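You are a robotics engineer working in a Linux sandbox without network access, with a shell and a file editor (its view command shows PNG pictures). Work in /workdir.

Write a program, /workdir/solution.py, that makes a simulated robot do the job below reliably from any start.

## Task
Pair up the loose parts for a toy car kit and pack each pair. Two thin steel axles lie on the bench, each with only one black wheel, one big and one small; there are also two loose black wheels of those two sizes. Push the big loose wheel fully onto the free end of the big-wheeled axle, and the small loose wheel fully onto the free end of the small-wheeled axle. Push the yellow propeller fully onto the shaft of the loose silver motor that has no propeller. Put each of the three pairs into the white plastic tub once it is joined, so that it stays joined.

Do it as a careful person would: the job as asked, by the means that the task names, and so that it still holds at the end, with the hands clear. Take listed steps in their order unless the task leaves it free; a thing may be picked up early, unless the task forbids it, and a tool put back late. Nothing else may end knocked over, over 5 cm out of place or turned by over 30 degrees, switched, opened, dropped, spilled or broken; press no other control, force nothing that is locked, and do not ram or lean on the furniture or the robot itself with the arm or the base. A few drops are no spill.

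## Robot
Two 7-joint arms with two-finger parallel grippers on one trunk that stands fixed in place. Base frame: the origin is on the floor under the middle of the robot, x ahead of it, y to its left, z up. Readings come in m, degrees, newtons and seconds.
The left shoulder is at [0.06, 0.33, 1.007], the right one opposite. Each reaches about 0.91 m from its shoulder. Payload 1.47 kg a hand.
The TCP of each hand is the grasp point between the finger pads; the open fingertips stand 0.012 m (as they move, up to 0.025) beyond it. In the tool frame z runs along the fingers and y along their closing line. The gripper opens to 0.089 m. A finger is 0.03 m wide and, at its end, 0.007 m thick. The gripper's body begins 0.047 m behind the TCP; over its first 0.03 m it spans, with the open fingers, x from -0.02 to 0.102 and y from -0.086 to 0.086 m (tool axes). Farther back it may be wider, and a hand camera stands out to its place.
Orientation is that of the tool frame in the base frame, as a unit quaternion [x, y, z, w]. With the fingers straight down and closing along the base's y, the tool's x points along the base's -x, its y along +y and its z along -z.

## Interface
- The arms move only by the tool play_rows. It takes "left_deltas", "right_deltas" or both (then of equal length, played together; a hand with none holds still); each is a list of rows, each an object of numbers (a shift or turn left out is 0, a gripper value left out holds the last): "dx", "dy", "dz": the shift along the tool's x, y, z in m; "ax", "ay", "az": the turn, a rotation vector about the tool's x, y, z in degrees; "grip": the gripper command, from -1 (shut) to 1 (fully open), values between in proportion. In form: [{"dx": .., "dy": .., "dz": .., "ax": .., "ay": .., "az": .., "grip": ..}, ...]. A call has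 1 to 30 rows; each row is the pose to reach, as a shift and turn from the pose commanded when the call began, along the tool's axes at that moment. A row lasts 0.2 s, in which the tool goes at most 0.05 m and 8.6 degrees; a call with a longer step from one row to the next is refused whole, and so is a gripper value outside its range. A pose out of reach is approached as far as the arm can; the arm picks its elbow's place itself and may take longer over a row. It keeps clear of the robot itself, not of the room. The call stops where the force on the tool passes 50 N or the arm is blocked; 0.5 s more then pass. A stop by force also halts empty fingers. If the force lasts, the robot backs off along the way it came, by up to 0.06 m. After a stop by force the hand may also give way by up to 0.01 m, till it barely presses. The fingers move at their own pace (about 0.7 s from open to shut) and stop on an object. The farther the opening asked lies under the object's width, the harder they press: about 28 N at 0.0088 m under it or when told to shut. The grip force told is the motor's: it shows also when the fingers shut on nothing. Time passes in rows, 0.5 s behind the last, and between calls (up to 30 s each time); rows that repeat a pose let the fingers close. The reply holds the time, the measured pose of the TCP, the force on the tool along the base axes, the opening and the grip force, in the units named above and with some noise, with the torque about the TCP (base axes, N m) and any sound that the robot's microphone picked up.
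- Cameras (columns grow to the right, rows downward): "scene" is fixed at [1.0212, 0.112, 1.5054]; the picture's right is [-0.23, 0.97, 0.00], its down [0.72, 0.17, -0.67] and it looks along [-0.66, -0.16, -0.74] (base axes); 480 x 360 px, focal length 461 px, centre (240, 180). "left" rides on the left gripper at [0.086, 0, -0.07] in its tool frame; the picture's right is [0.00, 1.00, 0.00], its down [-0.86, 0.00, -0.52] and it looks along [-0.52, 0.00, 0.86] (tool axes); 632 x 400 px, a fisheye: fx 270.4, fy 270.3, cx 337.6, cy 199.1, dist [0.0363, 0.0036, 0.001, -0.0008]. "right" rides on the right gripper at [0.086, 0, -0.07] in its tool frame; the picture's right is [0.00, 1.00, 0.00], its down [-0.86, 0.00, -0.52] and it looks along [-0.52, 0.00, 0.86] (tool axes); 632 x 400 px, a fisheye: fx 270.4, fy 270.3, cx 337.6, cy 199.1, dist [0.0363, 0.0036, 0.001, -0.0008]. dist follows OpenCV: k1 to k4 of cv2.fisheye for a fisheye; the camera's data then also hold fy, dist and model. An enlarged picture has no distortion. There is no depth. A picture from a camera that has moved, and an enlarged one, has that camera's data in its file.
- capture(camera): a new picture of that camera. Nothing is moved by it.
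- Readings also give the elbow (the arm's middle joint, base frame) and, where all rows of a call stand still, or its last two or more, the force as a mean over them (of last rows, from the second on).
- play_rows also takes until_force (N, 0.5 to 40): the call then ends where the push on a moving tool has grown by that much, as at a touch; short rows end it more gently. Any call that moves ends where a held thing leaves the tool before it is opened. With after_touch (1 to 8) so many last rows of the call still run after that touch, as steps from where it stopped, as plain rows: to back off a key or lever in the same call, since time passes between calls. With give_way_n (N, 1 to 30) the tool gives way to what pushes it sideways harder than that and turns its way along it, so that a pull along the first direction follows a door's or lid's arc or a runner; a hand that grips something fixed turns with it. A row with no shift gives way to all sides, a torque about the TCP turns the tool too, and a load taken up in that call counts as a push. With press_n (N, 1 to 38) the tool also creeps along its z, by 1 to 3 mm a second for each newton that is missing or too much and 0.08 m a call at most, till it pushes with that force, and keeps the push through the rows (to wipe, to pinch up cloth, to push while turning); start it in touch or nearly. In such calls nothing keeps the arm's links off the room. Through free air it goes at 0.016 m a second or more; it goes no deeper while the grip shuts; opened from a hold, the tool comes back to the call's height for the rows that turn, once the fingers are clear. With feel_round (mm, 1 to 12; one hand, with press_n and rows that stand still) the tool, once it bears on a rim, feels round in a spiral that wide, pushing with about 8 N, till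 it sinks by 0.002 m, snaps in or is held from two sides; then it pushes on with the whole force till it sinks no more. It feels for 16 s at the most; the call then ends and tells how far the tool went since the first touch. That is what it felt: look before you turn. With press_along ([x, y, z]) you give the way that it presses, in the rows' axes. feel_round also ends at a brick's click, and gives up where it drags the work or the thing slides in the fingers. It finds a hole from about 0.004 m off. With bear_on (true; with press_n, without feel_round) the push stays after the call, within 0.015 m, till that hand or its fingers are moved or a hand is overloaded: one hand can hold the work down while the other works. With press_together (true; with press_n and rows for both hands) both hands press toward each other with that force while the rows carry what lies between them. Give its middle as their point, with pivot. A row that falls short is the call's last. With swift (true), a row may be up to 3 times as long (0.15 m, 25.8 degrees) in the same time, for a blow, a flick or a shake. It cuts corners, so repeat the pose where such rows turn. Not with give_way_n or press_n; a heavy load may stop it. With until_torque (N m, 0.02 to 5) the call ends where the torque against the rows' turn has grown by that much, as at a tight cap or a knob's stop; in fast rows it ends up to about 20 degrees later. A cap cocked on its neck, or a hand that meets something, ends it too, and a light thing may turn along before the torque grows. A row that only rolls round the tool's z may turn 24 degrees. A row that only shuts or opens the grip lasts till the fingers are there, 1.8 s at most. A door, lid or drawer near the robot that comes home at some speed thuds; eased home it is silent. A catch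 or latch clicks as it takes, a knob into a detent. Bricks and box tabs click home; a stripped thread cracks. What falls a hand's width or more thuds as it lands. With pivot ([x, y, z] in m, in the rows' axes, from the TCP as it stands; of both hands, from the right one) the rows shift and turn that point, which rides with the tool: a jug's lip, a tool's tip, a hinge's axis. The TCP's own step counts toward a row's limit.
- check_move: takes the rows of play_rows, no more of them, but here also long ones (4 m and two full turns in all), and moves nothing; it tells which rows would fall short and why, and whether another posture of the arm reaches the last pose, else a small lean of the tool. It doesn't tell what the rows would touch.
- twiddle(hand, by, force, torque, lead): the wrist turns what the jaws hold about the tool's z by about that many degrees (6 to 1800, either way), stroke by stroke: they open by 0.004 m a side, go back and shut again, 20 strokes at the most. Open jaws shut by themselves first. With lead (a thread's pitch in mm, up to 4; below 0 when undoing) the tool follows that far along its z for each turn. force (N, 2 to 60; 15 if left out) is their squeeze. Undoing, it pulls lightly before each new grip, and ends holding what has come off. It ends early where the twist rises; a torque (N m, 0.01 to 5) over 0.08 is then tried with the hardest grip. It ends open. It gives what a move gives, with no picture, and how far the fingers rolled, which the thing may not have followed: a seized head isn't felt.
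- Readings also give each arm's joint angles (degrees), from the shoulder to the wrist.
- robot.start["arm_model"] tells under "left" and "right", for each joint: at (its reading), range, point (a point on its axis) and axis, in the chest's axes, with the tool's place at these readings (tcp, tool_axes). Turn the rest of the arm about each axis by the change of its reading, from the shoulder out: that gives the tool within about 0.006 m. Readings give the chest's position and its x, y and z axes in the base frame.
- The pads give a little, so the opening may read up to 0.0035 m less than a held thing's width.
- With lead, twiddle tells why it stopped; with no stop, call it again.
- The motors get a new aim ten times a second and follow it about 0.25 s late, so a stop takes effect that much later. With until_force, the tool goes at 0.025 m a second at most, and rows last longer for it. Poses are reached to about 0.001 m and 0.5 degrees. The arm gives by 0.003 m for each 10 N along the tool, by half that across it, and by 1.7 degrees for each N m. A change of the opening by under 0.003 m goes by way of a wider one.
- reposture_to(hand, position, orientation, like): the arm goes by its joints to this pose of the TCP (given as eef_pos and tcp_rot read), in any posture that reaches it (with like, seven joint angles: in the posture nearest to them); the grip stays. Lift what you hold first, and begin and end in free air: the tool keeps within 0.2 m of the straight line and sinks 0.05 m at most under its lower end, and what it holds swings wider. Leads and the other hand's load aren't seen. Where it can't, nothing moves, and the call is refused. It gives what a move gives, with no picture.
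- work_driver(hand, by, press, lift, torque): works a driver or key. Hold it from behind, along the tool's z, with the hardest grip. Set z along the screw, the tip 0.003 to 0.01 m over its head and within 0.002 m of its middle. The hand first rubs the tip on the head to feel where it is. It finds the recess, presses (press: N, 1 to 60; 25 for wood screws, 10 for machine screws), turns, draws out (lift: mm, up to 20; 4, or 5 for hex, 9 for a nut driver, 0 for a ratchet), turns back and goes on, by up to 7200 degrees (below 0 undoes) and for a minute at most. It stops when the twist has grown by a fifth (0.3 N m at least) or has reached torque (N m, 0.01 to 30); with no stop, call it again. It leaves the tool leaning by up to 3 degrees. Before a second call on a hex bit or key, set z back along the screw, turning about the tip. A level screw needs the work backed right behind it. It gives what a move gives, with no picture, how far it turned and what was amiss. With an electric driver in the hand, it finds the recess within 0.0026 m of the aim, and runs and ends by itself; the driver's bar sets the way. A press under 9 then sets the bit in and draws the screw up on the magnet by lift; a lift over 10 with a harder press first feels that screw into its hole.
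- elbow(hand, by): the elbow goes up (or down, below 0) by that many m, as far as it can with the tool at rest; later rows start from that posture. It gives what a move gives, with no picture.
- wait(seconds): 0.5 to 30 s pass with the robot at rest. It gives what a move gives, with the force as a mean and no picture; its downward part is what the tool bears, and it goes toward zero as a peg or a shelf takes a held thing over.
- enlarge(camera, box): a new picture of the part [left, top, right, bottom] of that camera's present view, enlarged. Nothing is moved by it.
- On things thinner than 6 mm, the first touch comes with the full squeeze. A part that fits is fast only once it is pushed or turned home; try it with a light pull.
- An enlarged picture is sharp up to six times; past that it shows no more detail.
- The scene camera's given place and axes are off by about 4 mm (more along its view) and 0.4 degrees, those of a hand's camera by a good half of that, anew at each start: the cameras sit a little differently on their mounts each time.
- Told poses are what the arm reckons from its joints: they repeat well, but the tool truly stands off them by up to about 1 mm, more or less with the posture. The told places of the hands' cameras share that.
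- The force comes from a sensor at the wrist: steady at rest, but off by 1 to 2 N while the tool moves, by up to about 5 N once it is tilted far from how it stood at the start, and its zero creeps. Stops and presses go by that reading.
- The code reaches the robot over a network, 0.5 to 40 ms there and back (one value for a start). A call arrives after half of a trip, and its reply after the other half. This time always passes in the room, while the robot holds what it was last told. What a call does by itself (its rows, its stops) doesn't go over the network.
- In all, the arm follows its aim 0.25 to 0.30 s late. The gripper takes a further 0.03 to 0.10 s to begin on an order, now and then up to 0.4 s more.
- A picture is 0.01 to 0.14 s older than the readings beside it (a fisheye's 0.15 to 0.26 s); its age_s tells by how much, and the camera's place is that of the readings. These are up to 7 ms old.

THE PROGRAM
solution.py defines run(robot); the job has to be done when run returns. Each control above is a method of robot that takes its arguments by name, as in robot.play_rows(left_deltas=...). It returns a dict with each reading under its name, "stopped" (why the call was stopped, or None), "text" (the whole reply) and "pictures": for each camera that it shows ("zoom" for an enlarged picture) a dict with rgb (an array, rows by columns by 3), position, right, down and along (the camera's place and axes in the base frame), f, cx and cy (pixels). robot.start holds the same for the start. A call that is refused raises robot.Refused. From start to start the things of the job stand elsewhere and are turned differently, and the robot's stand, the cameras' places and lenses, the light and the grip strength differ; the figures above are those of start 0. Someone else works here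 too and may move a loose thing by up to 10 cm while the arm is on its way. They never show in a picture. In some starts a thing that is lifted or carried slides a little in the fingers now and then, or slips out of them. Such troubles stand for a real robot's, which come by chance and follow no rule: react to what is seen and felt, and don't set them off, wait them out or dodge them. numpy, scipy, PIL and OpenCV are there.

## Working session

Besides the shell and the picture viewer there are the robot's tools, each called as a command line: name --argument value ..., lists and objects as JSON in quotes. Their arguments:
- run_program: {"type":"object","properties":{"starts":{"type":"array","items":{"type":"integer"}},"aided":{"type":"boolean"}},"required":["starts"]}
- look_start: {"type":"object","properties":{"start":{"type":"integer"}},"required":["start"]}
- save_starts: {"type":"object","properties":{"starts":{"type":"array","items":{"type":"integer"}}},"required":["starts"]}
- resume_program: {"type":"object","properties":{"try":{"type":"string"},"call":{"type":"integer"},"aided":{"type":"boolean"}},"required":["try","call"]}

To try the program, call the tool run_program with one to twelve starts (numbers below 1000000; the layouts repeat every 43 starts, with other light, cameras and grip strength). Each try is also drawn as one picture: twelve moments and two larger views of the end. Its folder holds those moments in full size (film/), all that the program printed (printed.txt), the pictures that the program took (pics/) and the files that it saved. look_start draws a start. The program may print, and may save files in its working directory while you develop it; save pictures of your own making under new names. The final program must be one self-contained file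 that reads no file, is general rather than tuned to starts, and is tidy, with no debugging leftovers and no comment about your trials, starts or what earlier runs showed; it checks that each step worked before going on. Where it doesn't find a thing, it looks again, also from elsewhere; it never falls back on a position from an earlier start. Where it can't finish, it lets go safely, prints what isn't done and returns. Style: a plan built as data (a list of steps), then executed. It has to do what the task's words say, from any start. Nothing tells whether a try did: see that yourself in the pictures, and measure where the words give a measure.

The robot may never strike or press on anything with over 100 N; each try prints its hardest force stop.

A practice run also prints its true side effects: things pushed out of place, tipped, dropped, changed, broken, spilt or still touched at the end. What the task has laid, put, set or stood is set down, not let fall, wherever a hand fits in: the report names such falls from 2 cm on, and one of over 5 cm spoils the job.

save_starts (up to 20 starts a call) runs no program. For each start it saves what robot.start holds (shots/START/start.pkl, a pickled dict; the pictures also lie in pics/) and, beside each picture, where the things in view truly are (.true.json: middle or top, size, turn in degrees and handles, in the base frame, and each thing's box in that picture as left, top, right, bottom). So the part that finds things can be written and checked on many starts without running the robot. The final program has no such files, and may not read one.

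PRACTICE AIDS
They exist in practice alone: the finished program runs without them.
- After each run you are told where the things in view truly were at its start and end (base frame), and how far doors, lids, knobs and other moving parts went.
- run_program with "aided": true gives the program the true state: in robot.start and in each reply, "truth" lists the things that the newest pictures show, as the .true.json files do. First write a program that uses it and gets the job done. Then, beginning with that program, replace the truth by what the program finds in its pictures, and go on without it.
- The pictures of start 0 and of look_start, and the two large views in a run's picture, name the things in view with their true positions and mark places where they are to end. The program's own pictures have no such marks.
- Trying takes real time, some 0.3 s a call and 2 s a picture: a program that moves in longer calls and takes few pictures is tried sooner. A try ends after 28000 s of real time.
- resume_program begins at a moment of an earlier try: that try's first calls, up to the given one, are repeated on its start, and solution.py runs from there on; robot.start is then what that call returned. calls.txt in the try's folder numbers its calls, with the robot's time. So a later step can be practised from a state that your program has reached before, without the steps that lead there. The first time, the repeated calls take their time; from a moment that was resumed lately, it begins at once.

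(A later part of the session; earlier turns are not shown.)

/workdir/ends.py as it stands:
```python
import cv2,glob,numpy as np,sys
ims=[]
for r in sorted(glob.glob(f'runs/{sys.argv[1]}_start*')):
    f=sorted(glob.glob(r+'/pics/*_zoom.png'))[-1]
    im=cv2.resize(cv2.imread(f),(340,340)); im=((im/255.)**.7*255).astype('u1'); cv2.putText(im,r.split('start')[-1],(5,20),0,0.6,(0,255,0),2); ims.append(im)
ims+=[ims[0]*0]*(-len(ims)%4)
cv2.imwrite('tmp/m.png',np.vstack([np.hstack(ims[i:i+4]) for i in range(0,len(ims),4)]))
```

run_program --starts '[70952,147366,223779,300192,376606,453018,529431,605843,682256,758669,835081,911493]'

```text
start 70952: the program ran to its end; ended at 396 s after 245 calls; force stops 0; side effects: none; picture: runs/051_start70952/film.png
truly, at the start (base frame, m): big wheel set middle [0.598, 0.15, 0.798], turned -90.0 degrees; tub for flat batteries middle [0.606, -0.212, 0.815], turned 156.0 degrees; small wheel set middle [0.647, -0.05, 0.794], turned -90.0 degrees; can motor middle [0.637, 0.27, 0.794], turned -90.0 degrees; small pull-off wheel middle [0.54, 0.25, 0.785], turned -90.0 degrees; big pull-off wheel middle [0.54, 0.03, 0.785], turned -90.0 degrees
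truly, at the end (base frame, m): big wheel set middle [0.612, -0.187, 0.803], turned 66.0 degrees; tub for flat batteries middle [0.606, -0.212, 0.815], turned 156.0 degrees; small wheel set middle [0.611, -0.211, 0.796], turned -104.0 degrees; can motor middle [0.6, -0.223, 0.806], turned 174.0 degrees; yellow propeller middle [0.61, -0.201, 0.817], turned -163.0 degrees; big pull-off wheel middle [0.581, -0.174, 0.803], turned 66.0 degrees; small pull-off wheel middle [0.644, -0.22, 0.796], turned 76.0 degrees
truly, parts that move: front car wheels turns from 0 (shut) to 360 (open) degrees: -0.1 at the start, -0.1 to -0.1 on the way, -0.1 at the end; rear car wheels turns from 0 (shut) to 360 (open) degrees: -0.1 at the start, -0.1 to -0.1 on the way, -0.1 at the end; pink car propeller turns from 0 (shut) to 360 (open) degrees: -0 at the start, -0 to -0 on the way, -0 at the end; battery test key slides from 0 (shut) to 3 (open) mm: -0 at the start, -0 to -0 on the way, -0 at the end; tester needle turns from 0 (shut) to 80 (open) degrees: 0 at the start, 0 to 0 on the way, 0 at the end; red switch rocker turns from -12 (shut) to 12 (open) degrees: -12 at the start, -12 to -12 on the way, -12 at the end; kitchen scale tare button slides from 0 (shut) to 2 (open) mm: -0 at the start, -0 to -0 on the way, -0 at the end; wired switch rocker turns from -12 (shut) to 12 (open) degrees: -12 at the start, -12 to -12 on the way, -12 at the end
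All three pairs are joined and lie in the tub.

start 147366: the program ran to its end; ended at 376 s after 240 calls; force stops 0; side effects: none; picture: runs/051_start147366/film.png
truly, at the start (base frame, m): big wheel set middle [0.648, 0.1, 0.798], turned -90.0 degrees; tub for flat batteries middle [0.719, -0.22, 0.815], turned 80.0 degrees; small wheel set middle [0.697, -0.1, 0.794], turned -90.0 degrees; can motor middle [0.687, 0.22, 0.794], turned -90.0 degrees; small pull-off wheel middle [0.59, 0.2, 0.785], turned -90.0 degrees; big pull-off wheel middle [0.59, -0.02, 0.785], turned -90.0 degrees
truly, at the end (base frame, m): big wheel set middle [0.697, -0.209, 0.8], turned -8.0 degrees; tub for flat batteries middle [0.719, -0.22, 0.815], turned 80.0 degrees; small wheel set middle [0.745, -0.237, 0.796], turned -10.0 degrees; can motor middle [0.71, -0.214, 0.811], turned -113.0 degrees; yellow propeller middle [0.686, -0.216, 0.822], turned 107.0 degrees; small pull-off wheel middle [0.739, -0.271, 0.796], turned -10.0 degrees; big pull-off wheel middle [0.702, -0.175, 0.8], turned -8.0 degrees
truly, parts that move: front car wheels turns from 0 (shut) to 360 (open) degrees: -0.1 at the start, -0.1 to -0.1 on the way, -0.1 at the end; rear car wheels turns from 0 (shut) to 360 (open) degrees: -0.1 at the start, -0.1 to -0.1 on the way, -0.1 at the end; pink car propeller turns from 0 (shut) to 360 (open) degrees: -0 at the start, -0 to -0 on the way, -0 at the end; battery test key slides from 0 (shut) to 3 (open) mm: -0 at the start, -0 to -0 on the way, -0 at the end; red switch rocker turns from -12 (shut) to 12 (open) degrees: -12 at the start, -12 to -12 on the way, -12 at the end; kitchen scale tare button slides from 0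 (shut) to 2 (open) mm: -0 at the start, -0 to -0 on the way, -0 at the end; wired switch rocker turns from -12 (shut) to 12 (open) degrees: -12 at the start, -12 to -12 on the way, -12 at the end
All three pairs are joined and lie in the tub.

start 223779: the program ran to its end; ended at 493 s after 314 calls; force stops 0; side effects: none; picture: runs/051_start223779/film.png
truly, at the start (base frame, m): big wheel set middle [0.598, 0.05, 0.798], turned -90.0 degrees; tub for flat batteries middle [0.563, -0.247, 0.815], turned -172.0 degrees; small wheel set middle [0.648, -0.15, 0.794], turned -90.0 degrees; can motor middle [0.637, 0.17, 0.794], turned -90.0 degrees; big pull-off wheel middle [0.54, -0.07, 0.785], turned -90.0 degrees; small pull-off wheel middle [0.54, 0.15, 0.785], turned -90.0 degrees
truly, at the end (base frame, m): big wheel set middle [0.557, -0.241, 0.8], turned 97.0 degrees; tub for flat batteries middle [0.563, -0.247, 0.815], turned -172.0 degrees; small wheel set middle [0.569, -0.263, 0.796], turned -86.0 degrees; can motor middle [0.557, -0.255, 0.813], turned 14.0 degrees; yellow propeller middle [0.564, -0.279, 0.804], turned -161.0 degrees; big pull-off wheel middle [0.523, -0.245, 0.8], turned -82.0 degrees; small pull-off wheel middle [0.604, -0.261, 0.796], turned -86.0 degrees; kitchen scale tare button middle [0.779, -0.34, 0.799], slid to -0.0 (shut 0.0, open 0.002); battery clip middle [0.803, 0.349, 0.806], turned -139.0 degrees
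truly, parts that move: red switch rocker turns from -12 (shut) to 12 (open) degrees: -12 at the start, -12 to -12 on the way, -12 at the end; front car wheels turns from 0 (shut) to 360 (open) degrees: -0.1 at the start, -0.1 to -0.1 on the way, -0.1 at the end; rear car wheels turns from 0 (shut) to 360 (open) degrees: -0.1 at the start, -0.1 to -0.1 on the way, -0.1 at the end; pink car propeller turns from 0 (shut) to 360 (open) degrees: -0 at the start, -0 to -0 on the way, -0 at the end; battery test key slides from 0 (shut) to 3 (open) mm: -0 at the start, -0 to -0 on the way, -0 at the end; kitchen scale tare button slides from 0 (shut) to 2 (open) mm: -0 at the start, -0 to -0 on the way, -0 at the end; tester needle turns from 0 (shut) to 80 (open) degrees: 0 at the start, 0 to 0 on the way, 0 at the end; wired switch rocker turns from -12 (shut) to 12 (open) degrees: -12 at the start, -12 to -12 on the way, -12 at the end
join and pack the motor with propeller: stopped in row 3 (left hand): the held thing left the tool; the commanded pose is now the measured one
join and pack the motor with propeller: stopped in row 11 (right hand): the held thing left the tool; the commanded pose is now the measured one
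All three pairs are joined and lie in the tub.

start 300192: the program ran to its end; ended at 416 s after 253 calls; force stops 0; side effects: none; picture: runs/051_start300192/film.png
truly, at the start (base frame, m): big wheel set middle [0.598, 0.05, 0.798], turned -90.0 degrees; tub for flat batteries middle [0.624, -0.261, 0.815], turned -121.0 degrees; small wheel set middle [0.648, -0.15, 0.794], turned -90.0 degrees; can motor middle [0.637, 0.17, 0.794], turned -90.0 degrees; small pull-off wheel middle [0.54, 0.15, 0.785], turned -90.0 degrees; big pull-off wheel middle [0.54, -0.07, 0.785], turned -90.0 degrees
truly, at the end (base frame, m): big wheel set middle [0.614, -0.254, 0.8], turned -22.0 degrees; tub for flat batteries middle [0.624, -0.26, 0.815], turned -121.0 degrees; small wheel set middle [0.648, -0.267, 0.796], turned -29.0 degrees; can motor middle [0.631, -0.257, 0.812], turned -122.0 degrees; yellow propeller middle [0.609, -0.243, 0.818], turned -129.0 degrees; big pull-off wheel middle [0.626, -0.222, 0.8], turned -22.0 degrees; small pull-off wheel middle [0.665, -0.237, 0.796], turned -29.0 degrees; kitchen scale tare button middle [0.779, -0.34, 0.799], slid to -0.0 (shut 0.0, open 0.002); battery clip middle [0.803, 0.349, 0.806], turned -139.0 degrees
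truly, parts that move: front car wheels turns from 0 (shut) to 360 (open) degrees: -0.1 at the start, -0.1 to -0.1 on the way, -0.1 at the end; rear car wheels turns from 0 (shut) to 360 (open) degrees: -0.1 at the start, -0.1 to -0.1 on the way, -0.1 at the end; pink car propeller turns from 0 (shut) to 360 (open) degrees: -0 at the start, -0 to -0 on the way, -0 at the end; battery test key slides from 0 (shut) to 3 (open) mm: -0 at the start, -0 to -0 on the way, -0 at the end; red switch rocker turns from -12 (shut) to 12 (open) degrees: -12 at the start, -12 to -12 on the way, -12 at the end; kitchen scale tare button slides from 0 (shut) to 2 (open) mm: -0 at the start, -0 to -0 on the way, -0 at the end; tester needle turns from 0 (shut) to 80 (open) degrees: 0 at the start, 0 to 0 on the way, 0 at the end; wired switch rocker turns from -12 (shut) to 12 (open) degrees: -12 at the start, -12 to -12 on the way, -12 at the end
All three pairs are joined and lie in the tub.

start 376606: the program ran to its end; ended at 371 s after 248 calls; force stops 0; side effects: none; picture: runs/051_start376606/film.png
truly, at the start (base frame, m): big wheel set middle [0.598, 0.1, 0.798], turned -90.0 degrees; tub for flat batteries middle [0.666, -0.261, 0.815], turned 154.0 degrees; small wheel set middle [0.647, -0.1, 0.794], turned -90.0 degrees; can motor middle [0.637, 0.22, 0.794], turned -90.0 degrees; small pull-off wheel middle [0.54, 0.2, 0.785], turned -90.0 degrees; big pull-off wheel middle [0.54, -0.02, 0.785], turned -90.0 degrees
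truly, at the end (base frame, m): big wheel set middle [0.676, -0.241, 0.8], turned 64.0 degrees; tub for flat batteries middle [0.667, -0.263, 0.815], turned 155.0 degrees; small wheel set middle [0.656, -0.277, 0.796], turned 66.0 degrees; can motor middle [0.663, -0.264, 0.808], turned -31.0 degrees; small pull-off wheel middle [0.624, -0.263, 0.796], turned 66.0 degrees; yellow propeller middle [0.645, -0.283, 0.812], turned -22.0 degrees; big pull-off wheel middle [0.645, -0.226, 0.8], turned 64.0 degrees; kitchen scale tare button middle [0.779, -0.29, 0.799], slid to -0.0 (shut 0.0, open 0.002); battery clip middle [0.803, 0.399, 0.806], turned -139.0 degrees
truly, parts that move: front car wheels turns from 0 (shut) to 360 (open) degrees: -0.1 at the start, -0.1 to -0.1 on the way, -0.1 at the end; rear car wheels turns from 0 (shut) to 360 (open) degrees: -0.1 at the start, -0.1 to -0.1 on the way, -0.1 at the end; pink car propeller turns from 0 (shut) to 360 (open) degrees: -0 at the start, -0 to -0 on the way, -0 at the end; battery test key slides from 0 (shut) to 3 (open) mm: -0 at the start, -0 to -0 on the way, -0 at the end; red switch rocker turns from -12 (shut) to 12 (open) degrees: -12 at the start, -12 to -12 on the way, -12 at the end; tester needle turns from 0 (shut) to 80 (open) degrees: 0 at the start, 0 to 0 on the way, 0 at the end; kitchen scale tare button slides from 0 (shut) to 2 (open) mm: -0 at the start, -0 to -0 on the way, -0 at the end; wired switch rocker turns from -12 (shut) to 12 (open) degrees: -12 at the start, -12 to -12 on the way, -12 at the end
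All three pairs are joined and lie in the tub.

start 453018: the program ran to its end; ended at 440 s after 280 calls; force stops 0; side effects: none; picture: runs/051_start453018/film.png
truly, at the start (base frame, m): big wheel set middle [0.548, 0.1, 0.798], turned -90.0 degrees; tub for flat batteries middle [0.471, -0.186, 0.815], turned 6.0 degrees; small wheel set middle [0.598, -0.1, 0.794], turned -90.0 degrees; can motor middle [0.587, 0.22, 0.794], turned -90.0 degrees; small pull-off wheel middle [0.49, 0.2, 0.785], turned -90.0 degrees; big pull-off wheel middle [0.49, -0.02, 0.785], turned -90.0 degrees; yellow propeller middle [0.632, 0.005, 0.785], turned -90.0 degrees
truly, at the end (base frame, m): big wheel set middle [0.467, -0.17, 0.8], turned -81.0 degrees; tub for flat batteries middle [0.471, -0.186, 0.815], turned 6.0 degrees; small wheel set middle [0.478, -0.203, 0.796], turned -84.0 degrees; can motor middle [0.477, -0.189, 0.812], turned -174.0 degrees; small pull-off wheel middle [0.513, -0.199, 0.796], turned -84.0 degrees; yellow propeller middle [0.479, -0.162, 0.811], turned -170.0 degrees; big pull-off wheel middle [0.501, -0.165, 0.801], turned -82.0 degrees; kitchen scale tare button middle [0.729, -0.29, 0.799], slid to -0.0 (shut 0.0, open 0.002); front car wheels middle [0.754, 0.387, 0.794], turned to -0.1 degrees (shut 0.0, open 360.0); fan car middle [0.774, 0.367, 0.82], turned -139.0 degrees; rear car wheels middle [0.784, 0.361, 0.798], turned to -0.1 degrees (shut 0.0, open 360.0); pink car propeller middle [0.81, 0.341, 0.831], turned to -0.0 degrees (shut 0.0, open 360.0)
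truly, parts that move: red switch rocker turns from -12 (shut) to 12 (open) degrees: -12 at the start, -12 to -12 on the way, -12 at the end; battery test key slides from 0 (shut) to 3 (open) mm: -0 at the start, -0 to -0 on the way, -0 at the end; front car wheels turns from 0 (shut) to 360 (open) degrees: -0.1 at the start, -0.1 to -0.1 on the way, -0.1 at the end; pink car propeller turns from 0 (shut) to 360 (open) degrees: -0 at the start, -0 to -0 on the way, -0 at the end; rear car wheels turns from 0 (shut) to 360 (open) degrees: -0.1 at the start, -0.1 to -0.1 on the way, -0.1 at the end; tester needle turns from 0 (shut) to 80 (open) degrees: 0 at the start, 0 to 0 on the way, 0 at the end; kitchen scale tare button slides from 0 (shut) to 2 (open) mm: -0 at the start, -0 to -0 on the way, -0 at the end; wired switch rocker turns from -12 (shut) to 12 (open) degrees: -12 at the start, -12 to -12 on the way, -12 at the end
join and pack the motor with propeller: the motor is no longer where it was
All three pairs are joined and lie in the tub.

start 529431: the program ran to its end; ended at 389 s after 245 calls; force stops 0; side effects: none; picture: runs/051_start529431/film.png
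truly, at the start (base frame, m): big wheel set middle [0.548, 0.15, 0.798], turned -90.0 degrees; tub for flat batteries middle [0.569, -0.236, 0.815], turned -147.0 degrees; small wheel set middle [0.597, -0.05, 0.794], turned -90.0 degrees; can motor middle [0.587, 0.27, 0.794], turned -90.0 degrees; big pull-off wheel middle [0.49, 0.03, 0.785], turned -90.0 degrees; small pull-off wheel middle [0.49, 0.25, 0.785], turned -90.0 degrees
truly, at the end (base frame, m): big wheel set middle [0.563, -0.218, 0.8], turned -53.0 degrees; tub for flat batteries middle [0.569, -0.236, 0.815], turned -147.0 degrees; small wheel set middle [0.577, -0.254, 0.796], turned 123.0 degrees; can motor middle [0.571, -0.229, 0.81], turned -150.0 degrees; small pull-off wheel middle [0.548, -0.273, 0.796], turned 123.0 degrees; yellow propeller middle [0.563, -0.206, 0.819], turned -134.0 degrees; big pull-off wheel middle [0.591, -0.197, 0.8], turned -53.0 degrees; kitchen scale tare button middle [0.729, -0.24, 0.799], slid to -0.0 (shut 0.0, open 0.002); front car wheels middle [0.754, 0.437, 0.794], turned to -0.1 degrees (shut 0.0, open 360.0); fan car middle [0.774, 0.417, 0.82], turned -139.0 degrees; vice screw bar middle [0.765, -0.6, 1.006], turned to 0.0 degrees (shut 0.0, open 200.0); rear car wheels middle [0.784, 0.41, 0.798], turned to -0.1 degrees (shut 0.0, open 360.0); pink car propeller middle [0.81, 0.391, 0.831], turned to -0.0 degrees (shut 0.0, open 360.0)
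truly, parts that move: front car wheels turns from 0 (shut) to 360 (open) degrees: -0.1 at the start, -0.1 to -0.1 on the way, -0.1 at the end; rear car wheels turns from 0 (shut) to 360 (open) degrees: -0.1 at the start, -0.1 to -0.1 on the way, -0.1 at the end; pink car propeller turns from 0 (shut) to 360 (open) degrees: -0 at the start, -0 to -0 on the way, -0 at the end; battery test key slides from 0 (shut) to 3 (open) mm: -0 at the start, -0 to -0 on the way, -0 at the end; red switch rocker turns from -12 (shut) to 12 (open) degrees: -12 at the start, -12 to -12 on the way, -12 at the end; tester needle turns from 0 (shut) to 80 (open) degrees: 0 at the start, 0 to 0 on the way, 0 at the end; kitchen scale tare button slides from 0 (shut) to 2 (open) mm: -0 at the start, -0 to -0 on the way, -0 at the end; vice screw bar turns from 0 (shut) to 200 (open) degrees: 0 at the start, 0 to 0 on the way, 0 at the end
All three pairs are joined and lie in the tub.

start 605843: the program ran to its end; ended at 403 s after 271 calls; force stops 0; side effects: none; picture: runs/051_start605843/film.png
truly, at the start (base frame, m): big wheel set middle [0.598, 0.15, 0.798], turned -90.0 degrees; tub for flat batteries middle [0.615, -0.246, 0.815], turned 138.0 degrees; small wheel set middle [0.648, -0.05, 0.794], turned -90.0 degrees; can motor middle [0.637, 0.27, 0.794], turned -90.0 degrees; small pull-off wheel middle [0.54, 0.25, 0.785], turned -90.0 degrees; big pull-off wheel middle [0.54, 0.03, 0.785], turned -90.0 degrees; yellow propeller middle [0.682, 0.055, 0.785], turned -90.0 degrees
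truly, at the end (base frame, m): big wheel set middle [0.627, -0.226, 0.8], turned 48.0 degrees; tub for flat batteries middle [0.615, -0.246, 0.815], turned 138.0 degrees; small wheel set middle [0.598, -0.254, 0.796], turned 48.0 degrees; can motor middle [0.609, -0.245, 0.808], turned -44.0 degrees; yellow propeller middle [0.588, -0.26, 0.815], turned -42.0 degrees; small pull-off wheel middle [0.572, -0.231, 0.796], turned 48.0 degrees; big pull-off wheel middle [0.601, -0.203, 0.8], turned 48.0 degrees
truly, parts that move: front car wheels turns from 0 (shut) to 360 (open) degrees: -0.1 at the start, -0.1 to -0.1 on the way, -0.1 at the end; pink car propeller turns from 0 (shut) to 360 (open) degrees: -0 at the start, -0 to -0 on the way, -0 at the end; rear car wheels turns from 0 (shut) to 360 (open) degrees: -0.1 at the start, -0.1 to -0.1 on the way, -0.1 at the end; red switch rocker turns from -12 (shut) to 12 (open) degrees: -12 at the start, -12 to -12 on the way, -12 at the end; battery test key slides from 0 (shut) to 3 (open) mm: -0 at the start, -0 to -0 on the way, -0 at the end; tester needle turns from 0 (shut) to 80 (open) degrees: 0 at the start, 0 to 0 on the way, 0 at the end; kitchen scale tare button slides from 0 (shut) to 2 (open) mm: -0 at the start, -0 to -0 on the way, -0 at the end; wired switch rocker turns from -12 (shut) to 12 (open) degrees: -12 at the start, -12 to -12 on the way, -12 at the end
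join and pack the motor with propeller: the motor is no longer where it was
All three pairs are joined and lie in the tub.

start 682256: the program ran to its end; ended at 391 s after 248 calls; force stops 0; side effects: none; picture: runs/051_start682256/film.png
truly, at the start (base frame, m): big wheel set middle [0.648, 0.1, 0.798], turned -90.0 degrees; tub for flat batteries middle [0.696, -0.215, 0.815], turned -110.0 degrees; small wheel set middle [0.697, -0.1, 0.794], turned -90.0 degrees; can motor middle [0.687, 0.22, 0.794], turned -90.0 degrees; small pull-off wheel middle [0.59, 0.2, 0.785], turned -90.0 degrees; big pull-off wheel middle [0.59, -0.02, 0.785], turned -90.0 degrees
truly, at the end (base frame, m): big wheel set middle [0.676, -0.203, 0.8], turned -18.0 degrees; tub for flat batteries middle [0.696, -0.215, 0.815], turned -110.0 degrees; small wheel set middle [0.717, -0.215, 0.796], turned -11.0 degrees; can motor middle [0.702, -0.207, 0.809], turned 70.0 degrees; big pull-off wheel middle [0.687, -0.17, 0.8], turned -18.0 degrees; yellow propeller middle [0.726, -0.214, 0.817], turned 34.0 degrees; small pull-off wheel middle [0.723, -0.181, 0.796], turned -11.0 degrees
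truly, parts that move: front car wheels turns from 0 (shut) to 360 (open) degrees: -0.1 at the start, -0.1 to -0.1 on the way, -0.1 at the end; rear car wheels turns from 0 (shut) to 360 (open) degrees: -0.1 at the start, -0.1 to -0.1 on the way, -0.1 at the end; pink car propeller turns from 0 (shut) to 360 (open) degrees: -0 at the start, -0 to -0 on the way, -0 at the end; red switch rocker turns from -12 (shut) to 12 (open) degrees: -12 at the start, -12 to -12 on the way, -12 at the end; battery test key slides from 0 (shut) to 3 (open) mm: -0 at the start, -0 to -0 on the way, -0 at the end; kitchen scale tare button slides from 0 (shut) to 2 (open) mm: -0 at the start, -0 to -0 on the way, -0 at the end; wired switch rocker turns from -12 (shut) to 12 (open) degrees: -12 at the start, -12 to -12 on the way, -12 at the end; vice screw bar turns from 0 (shut) to 200 (open) degrees: 0 at the start, 0 to 0 on the way, 0 at the end
All three pairs are joined and lie in the tub.

start 758669: the program ran to its end; ended at 406 s after 272 calls; force stops 0; side effects: none; picture: runs/051_start758669/film.png
truly, at the start (base frame, m): big wheel set middle [0.598, 0.1, 0.798], turned -90.0 degrees; tub for flat batteries middle [0.686, -0.239, 0.815], turned -96.0 degrees; small wheel set middle [0.648, -0.1, 0.794], turned -90.0 degrees; can motor middle [0.637, 0.22, 0.794], turned -90.0 degrees; small pull-off wheel middle [0.54, 0.2, 0.785], turned -90.0 degrees; big pull-off wheel middle [0.54, -0.02, 0.785], turned -90.0 degrees
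truly, at the end (base frame, m): big wheel set middle [0.662, -0.237, 0.8], turned -6.0 degrees; tub for flat batteries middle [0.687, -0.24, 0.815], turned -96.0 degrees; small wheel set middle [0.694, -0.236, 0.796], turned -6.0 degrees; can motor middle [0.703, -0.237, 0.808], turned 89.0 degrees; yellow propeller middle [0.68, -0.234, 0.82], turned -59.0 degrees; big pull-off wheel middle [0.665, -0.203, 0.8], turned -6.0 degrees; small pull-off wheel middle [0.698, -0.202, 0.796], turned 175.0 degrees; kitchen scale tare button middle [0.779, -0.29, 0.799], slid to -0.0 (shut 0.0, open 0.002); battery clip middle [0.803, 0.399, 0.806], turned -139.0 degrees
truly, parts that move: red switch rocker turns from -12 (shut) to 12 (open) degrees: -12 at the start, -12 to -12 on the way, -12 at the end; front car wheels turns from 0 (shut) to 360 (open) degrees: -0.1 at the start, -0.1 to -0.1 on the way, -0.1 at the end; rear car wheels turns from 0 (shut) to 360 (open) degrees: -0.1 at the start, -0.1 to -0.1 on the way, -0.1 at the end; pink car propeller turns from 0 (shut) to 360 (open) degrees: -0 at the start, -0 to -0 on the way, -0 at the end; battery test key slides from 0 (shut) to 3 (open) mm: -0 at the start, -0 to -0 on the way, -0 at the end; tester needle turns from 0 (shut) to 80 (open) degrees: 0 at the start, 0 to 0 on the way, 0 at the end; kitchen scale tare button slides from 0 (shut) to 2 (open) mm: -0 at the start, -0 to -0 on the way, -0 at the end; wired switch rocker turns from -12 (shut) to 12 (open) degrees: -12 at the start, -12 to -12 on the way, -12 at the end
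join and pack the motor with propeller: the motor is no longer where it was
All three pairs are joined and lie in the tub.

start 835081: the program ran to its end; ended at 398 s after 251 calls; force stops 0; side effects: none; picture: runs/051_start835081/film.png
truly, at the start (base frame, m): big wheel set middle [0.598, 0.1, 0.798], turned -90.0 degrees; tub for flat batteries middle [0.597, -0.253, 0.815], turned -164.0 degrees; small wheel set middle [0.647, -0.1, 0.794], turned -90.0 degrees; can motor middle [0.637, 0.22, 0.794], turned -90.0 degrees; big pull-off wheel middle [0.54, -0.02, 0.785], turned -90.0 degrees; small pull-off wheel middle [0.54, 0.2, 0.785], turned -90.0 degrees; yellow propeller middle [0.682, 0.005, 0.785], turned -90.0 degrees
truly, at the end (base frame, m): big wheel set middle [0.595, -0.24, 0.8], turned -68.0 degrees; tub for flat batteries middle [0.597, -0.253, 0.815], turned -164.0 degrees; small wheel set middle [0.61, -0.27, 0.796], turned -69.0 degrees; can motor middle [0.604, -0.255, 0.812], turned -169.0 degrees; yellow propeller middle [0.604, -0.229, 0.811], turned -164.0 degrees; big pull-off wheel middle [0.627, -0.228, 0.8], turned -68.0 degrees; small pull-off wheel middle [0.643, -0.258, 0.796], turned -69.0 degrees; kitchen scale tare button middle [0.779, -0.29, 0.799], slid to -0.0 (shut 0.0, open 0.002); battery clip middle [0.803, 0.399, 0.806], turned -139.0 degrees
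truly, parts that move: front car wheels turns from 0 (shut) to 360 (open) degrees: -0.1 at the start, -0.1 to -0.1 on the way, -0.1 at the end; rear car wheels turns from 0 (shut) to 360 (open) degrees: -0.1 at the start, -0.1 to -0.1 on the way, -0.1 at the end; pink car propeller turns from 0 (shut) to 360 (open) degrees: -0 at the start, -0 to -0 on the way, -0 at the end; battery test key slides from 0 (shut) to 3 (open) mm: -0 at the start, -0 to -0 on the way, -0 at the end; red switch rocker turns from -12 (shut) to 12 (open) degrees: -12 at the start, -12 to -12 on the way, -12 at the end; tester needle turns from 0 (shut) to 80 (open) degrees: 0 at the start, 0 to 0 on the way, 0 at the end; kitchen scale tare button slides from 0 (shut) to 2 (open) mm: -0 at the start, -0 to -0 on the way, -0 at the end; wired switch rocker turns from -12 (shut) to 12 (open) degrees: -12 at the start, -12 to -12 on the way, -12 at the end
All three pairs are joined and lie in the tub.

start 911493: the program ran to its end; ended at 596 s after 395 calls; force stops 0; side effects: none; picture: runs/051_start911493/film.png
truly, at the start (base frame, m): big wheel set middle [0.648, 0.1, 0.798], turned -90.0 degrees; tub for flat batteries middle [0.693, -0.225, 0.815], turned -97.0 degrees; small wheel set middle [0.697, -0.1, 0.794], turned -90.0 degrees; can motor middle [0.687, 0.22, 0.794], turned -90.0 degrees; big pull-off wheel middle [0.59, -0.02, 0.785], turned -90.0 degrees; small pull-off wheel middle [0.59, 0.2, 0.785], turned -90.0 degrees
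truly, at the end (base frame, m): big wheel set middle [0.672, -0.221, 0.8], turned -10.0 degrees; tub for flat batteries middle [0.694, -0.225, 0.815], turned -97.0 degrees; small wheel set middle [0.715, -0.23, 0.796], turned -11.0 degrees; can motor middle [0.695, -0.216, 0.807], turned -99.0 degrees; yellow propeller middle [0.67, -0.208, 0.81], turned -81.0 degrees; big pull-off wheel middle [0.678, -0.187, 0.801], turned 173.0 degrees; small pull-off wheel middle [0.721, -0.196, 0.796], turned -11.0 degrees
truly, parts that move: red switch rocker turns from -12 (shut) to 12 (open) degrees: -12 at the start, -12 to -12 on the way, -12 at the end; front car wheels turns from 0 (shut) to 360 (open) degrees: -0.1 at the start, -0.1 to -0.1 on the way, -0.1 at the end; rear car wheels turns from 0 (shut) to 360 (open) degrees: -0.1 at the start, -0.1 to -0.1 on the way, -0.1 at the end; pink car propeller turns from 0 (shut) to 360 (open) degrees: -0 at the start, -0 to -0 on the way, -0 at the end; battery test key slides from 0 (shut) to 3 (open) mm: -0 at the start, -0 to -0 on the way, -0 at the end; kitchen scale tare button slides from 0 (shut) to 2 (open) mm: -0 at the start, -0 to -0 on the way, -0 at the end; wired switch rocker turns from -12 (shut) to 12 (open) degrees: -12 at the start, -12 to -12 on the way, -12 at the end
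join and pack the motor with propeller: the motor is no longer where it was
join and pack the motor with propeller: stopped in row 11 (left hand): the held thing left the tool; the commanded pose is now the measured one
join and pack the motor with propeller: stopped in row 14 (left hand): the held thing left the tool; the commanded pose is now the measured one
join and pack the motor with propeller: stopped in row 6 (right hand): the held thing left the tool; the commanded pose is now the measured one
All three pairs are joined and lie in the tub.
```

```bash
cd /workdir && cp solution.py tmp/solution_051.py && cat > tmp/v6.py <<'E'
import numpy as np
D={70952:((606,-212,156),(612,-187,803),(581,-174,803),(611,-211,796),(644,-220,796),(600,-223,806),(610,-201,817)),
147366:((719,-220,80),(697,-209,800),(702,-175,800),(745,-237,796),(739,-271,796),(710,-214,811),(686,-216,822)),
223779:((563,-247,-172),(557,-241,800),(523,-245,800),(569,-263,796),(604,-261,796),(557,-255,813),(564,-279,804)),
300192:((624,-260,-121),(614,-254,800),(626,-222,800),(648,-267,796),(665,-237,796),(631,-257,812),(609,-243,818)),
376606:((667,-263,155),(676,-241,800),(645,-226,800),(656,-277,796),(624,-263,796),(663,-264,808),(645,-283,812)),
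453018:((471,-186,6),(467,-170,800),(501,-165,801),(478,-203,796),(513,-199,796),(477,-189,812),(479,-162,811)),
529431:((569,-236,-147),(563,-218,800),(591,-197,800),(577,-254,796),(548,-273,796),(571,-229,810),(563,-206,819)),
605843:((615,-246,138),(627,-226,800),(601,-203,800),(598,-254,796),(572,-231,796),(609,-245,808),(588,-260,815)),
682256:((696,-215,-110),(676,-203,800),(687,-170,800),(717,-215,796),(723,-181,796),(702,-207,809),(726,-214,817)),
758669:((687,-240,-96),(662,-237,800),(665,-203,800),(694,-236,796),(698,-202,796),(703,-237,808),(680,-234,820)),
835081:((597,-253,-164),(595,-240,800),(627,-228,800),(610,-270,796),(643,-258,796),(604,-255,812),(604,-229,811)),
911493:((694,-225,-97),(672,-221,800),(678,-187,801),(715,-230,796),(721,-196,796),(695,-216,807),(670,-208,810))}
E
tail -4 tmp/v4.py >> tmp/v6.py; python tmp/v6.py; python ends.py 051
```

```text
70952 [33.6 34.2 26.6] [38. 25.] 817.0
147366 [34.4 34.5 26.5] [47. 33.] 822.0
223779 [34.2 35.1 26.6] [39. 32.] 813.0
300192 [34.2 34.5 26.8] [41. 24.] 818.0
376606 [34.4 34.9 26.5] [39. 27.] 812.0
453018 [34.4 35.2 27.1] [40. 23.] 812.0
529431 [35.  34.7 26. ] [40. 28.] 819.0
605843 [34.7 34.7 26.7] [42. 28.] 815.0
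682256 [34.8 34.5 26.2] [41. 28.] 817.0
758669 [34.1 34.2 26.1] [39. 26.] 820.0
835081 [34.2 35.1 26. ] [43. 21.] 812.0
911493 [34.5 34.5 26.4] [36. 26.] 810.0
```

View /workdir/tmp/m.png

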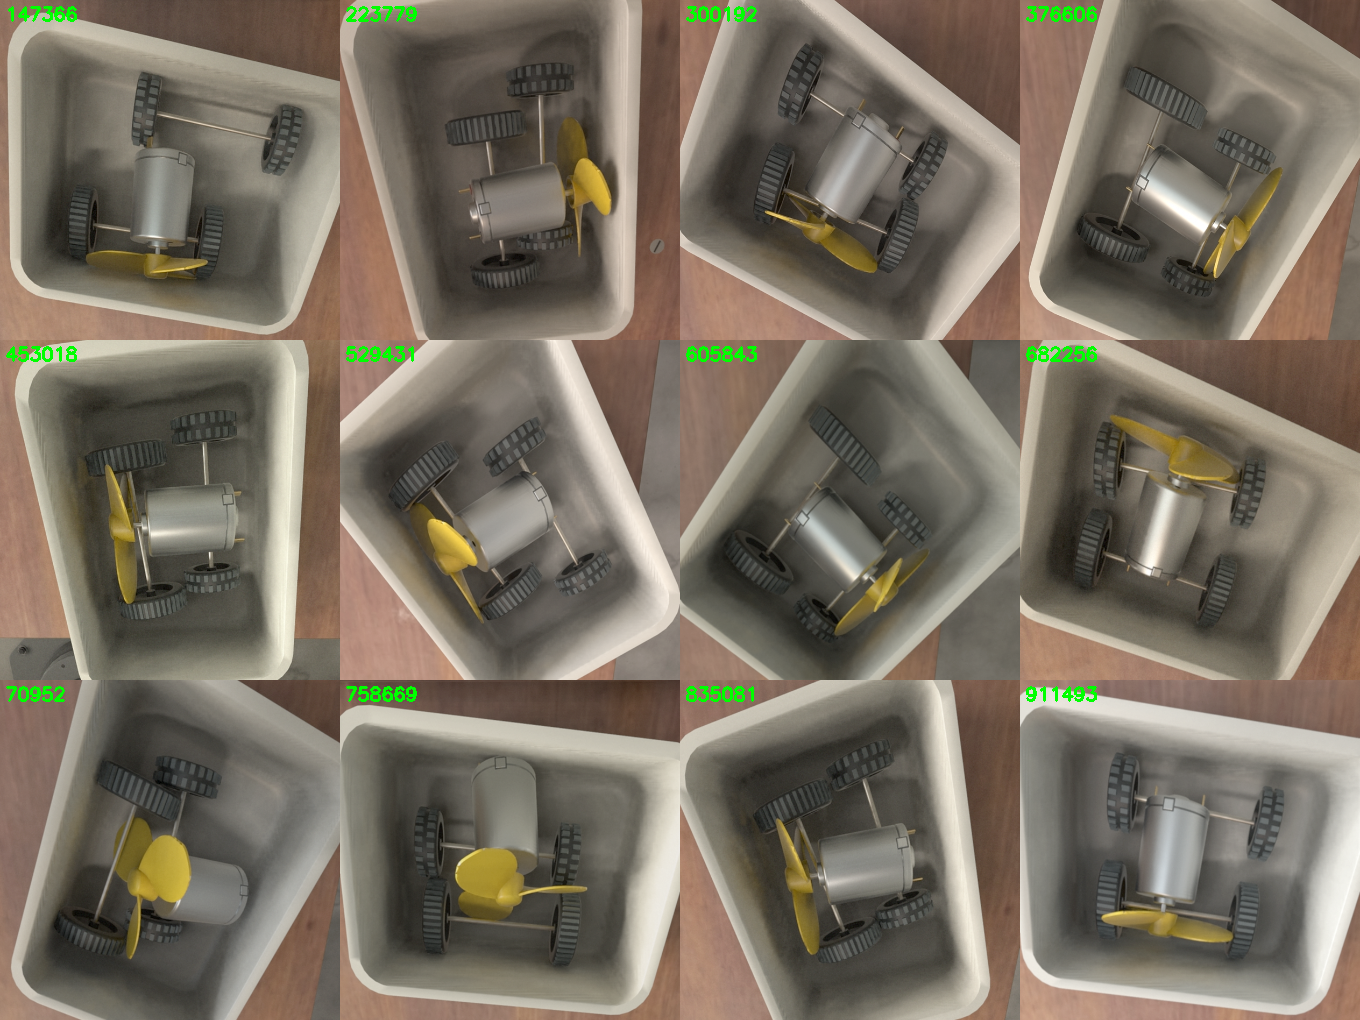

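```bash
cd /workdir && cmp solution.py runs/051_start911493/solution.py && echo same; grep -n -i -E "open\(|pickle|truth|debug|imwrite|imread|trial|TODO" solution.py; grep -n "^import\|^from" solution.py; grep -n "print(" solution.py
```

```text
same
9:import contextlib
10:import functools
11:import itertools
12:from dataclasses import dataclass
14:import cv2
15:import numpy as np
16:from scipy.spatial import ConvexHull
17:from scipy.spatial.transform import Rotation
802:def footprint(points):
814:        inside, roofs = footprint(solid.points), solid.planes[solid.planes[:, 2] > 0.2]
1384:        relief[footprint(apply(tub, TUB_RIM[1]))] = self.bench.height + TUB_HEIGHT / 2
1385:        relief[footprint(apply(tub, TUB_FLOOR))] = self.bench.height + TUB_FLOOR[0, 2]
1436:        opening = footprint(apply(self.bench.places[TUB], TUB_RIM[1]))
1484:            print(f"The {shape.name} slipped out of the fingers over the tub.")
1655:            print(f"{stage.goal}: {trouble}")
1670:        print(f"NOT DONE: {stage.goal}")
1672:        print("All three pairs are joined and lie in the tub.")
```

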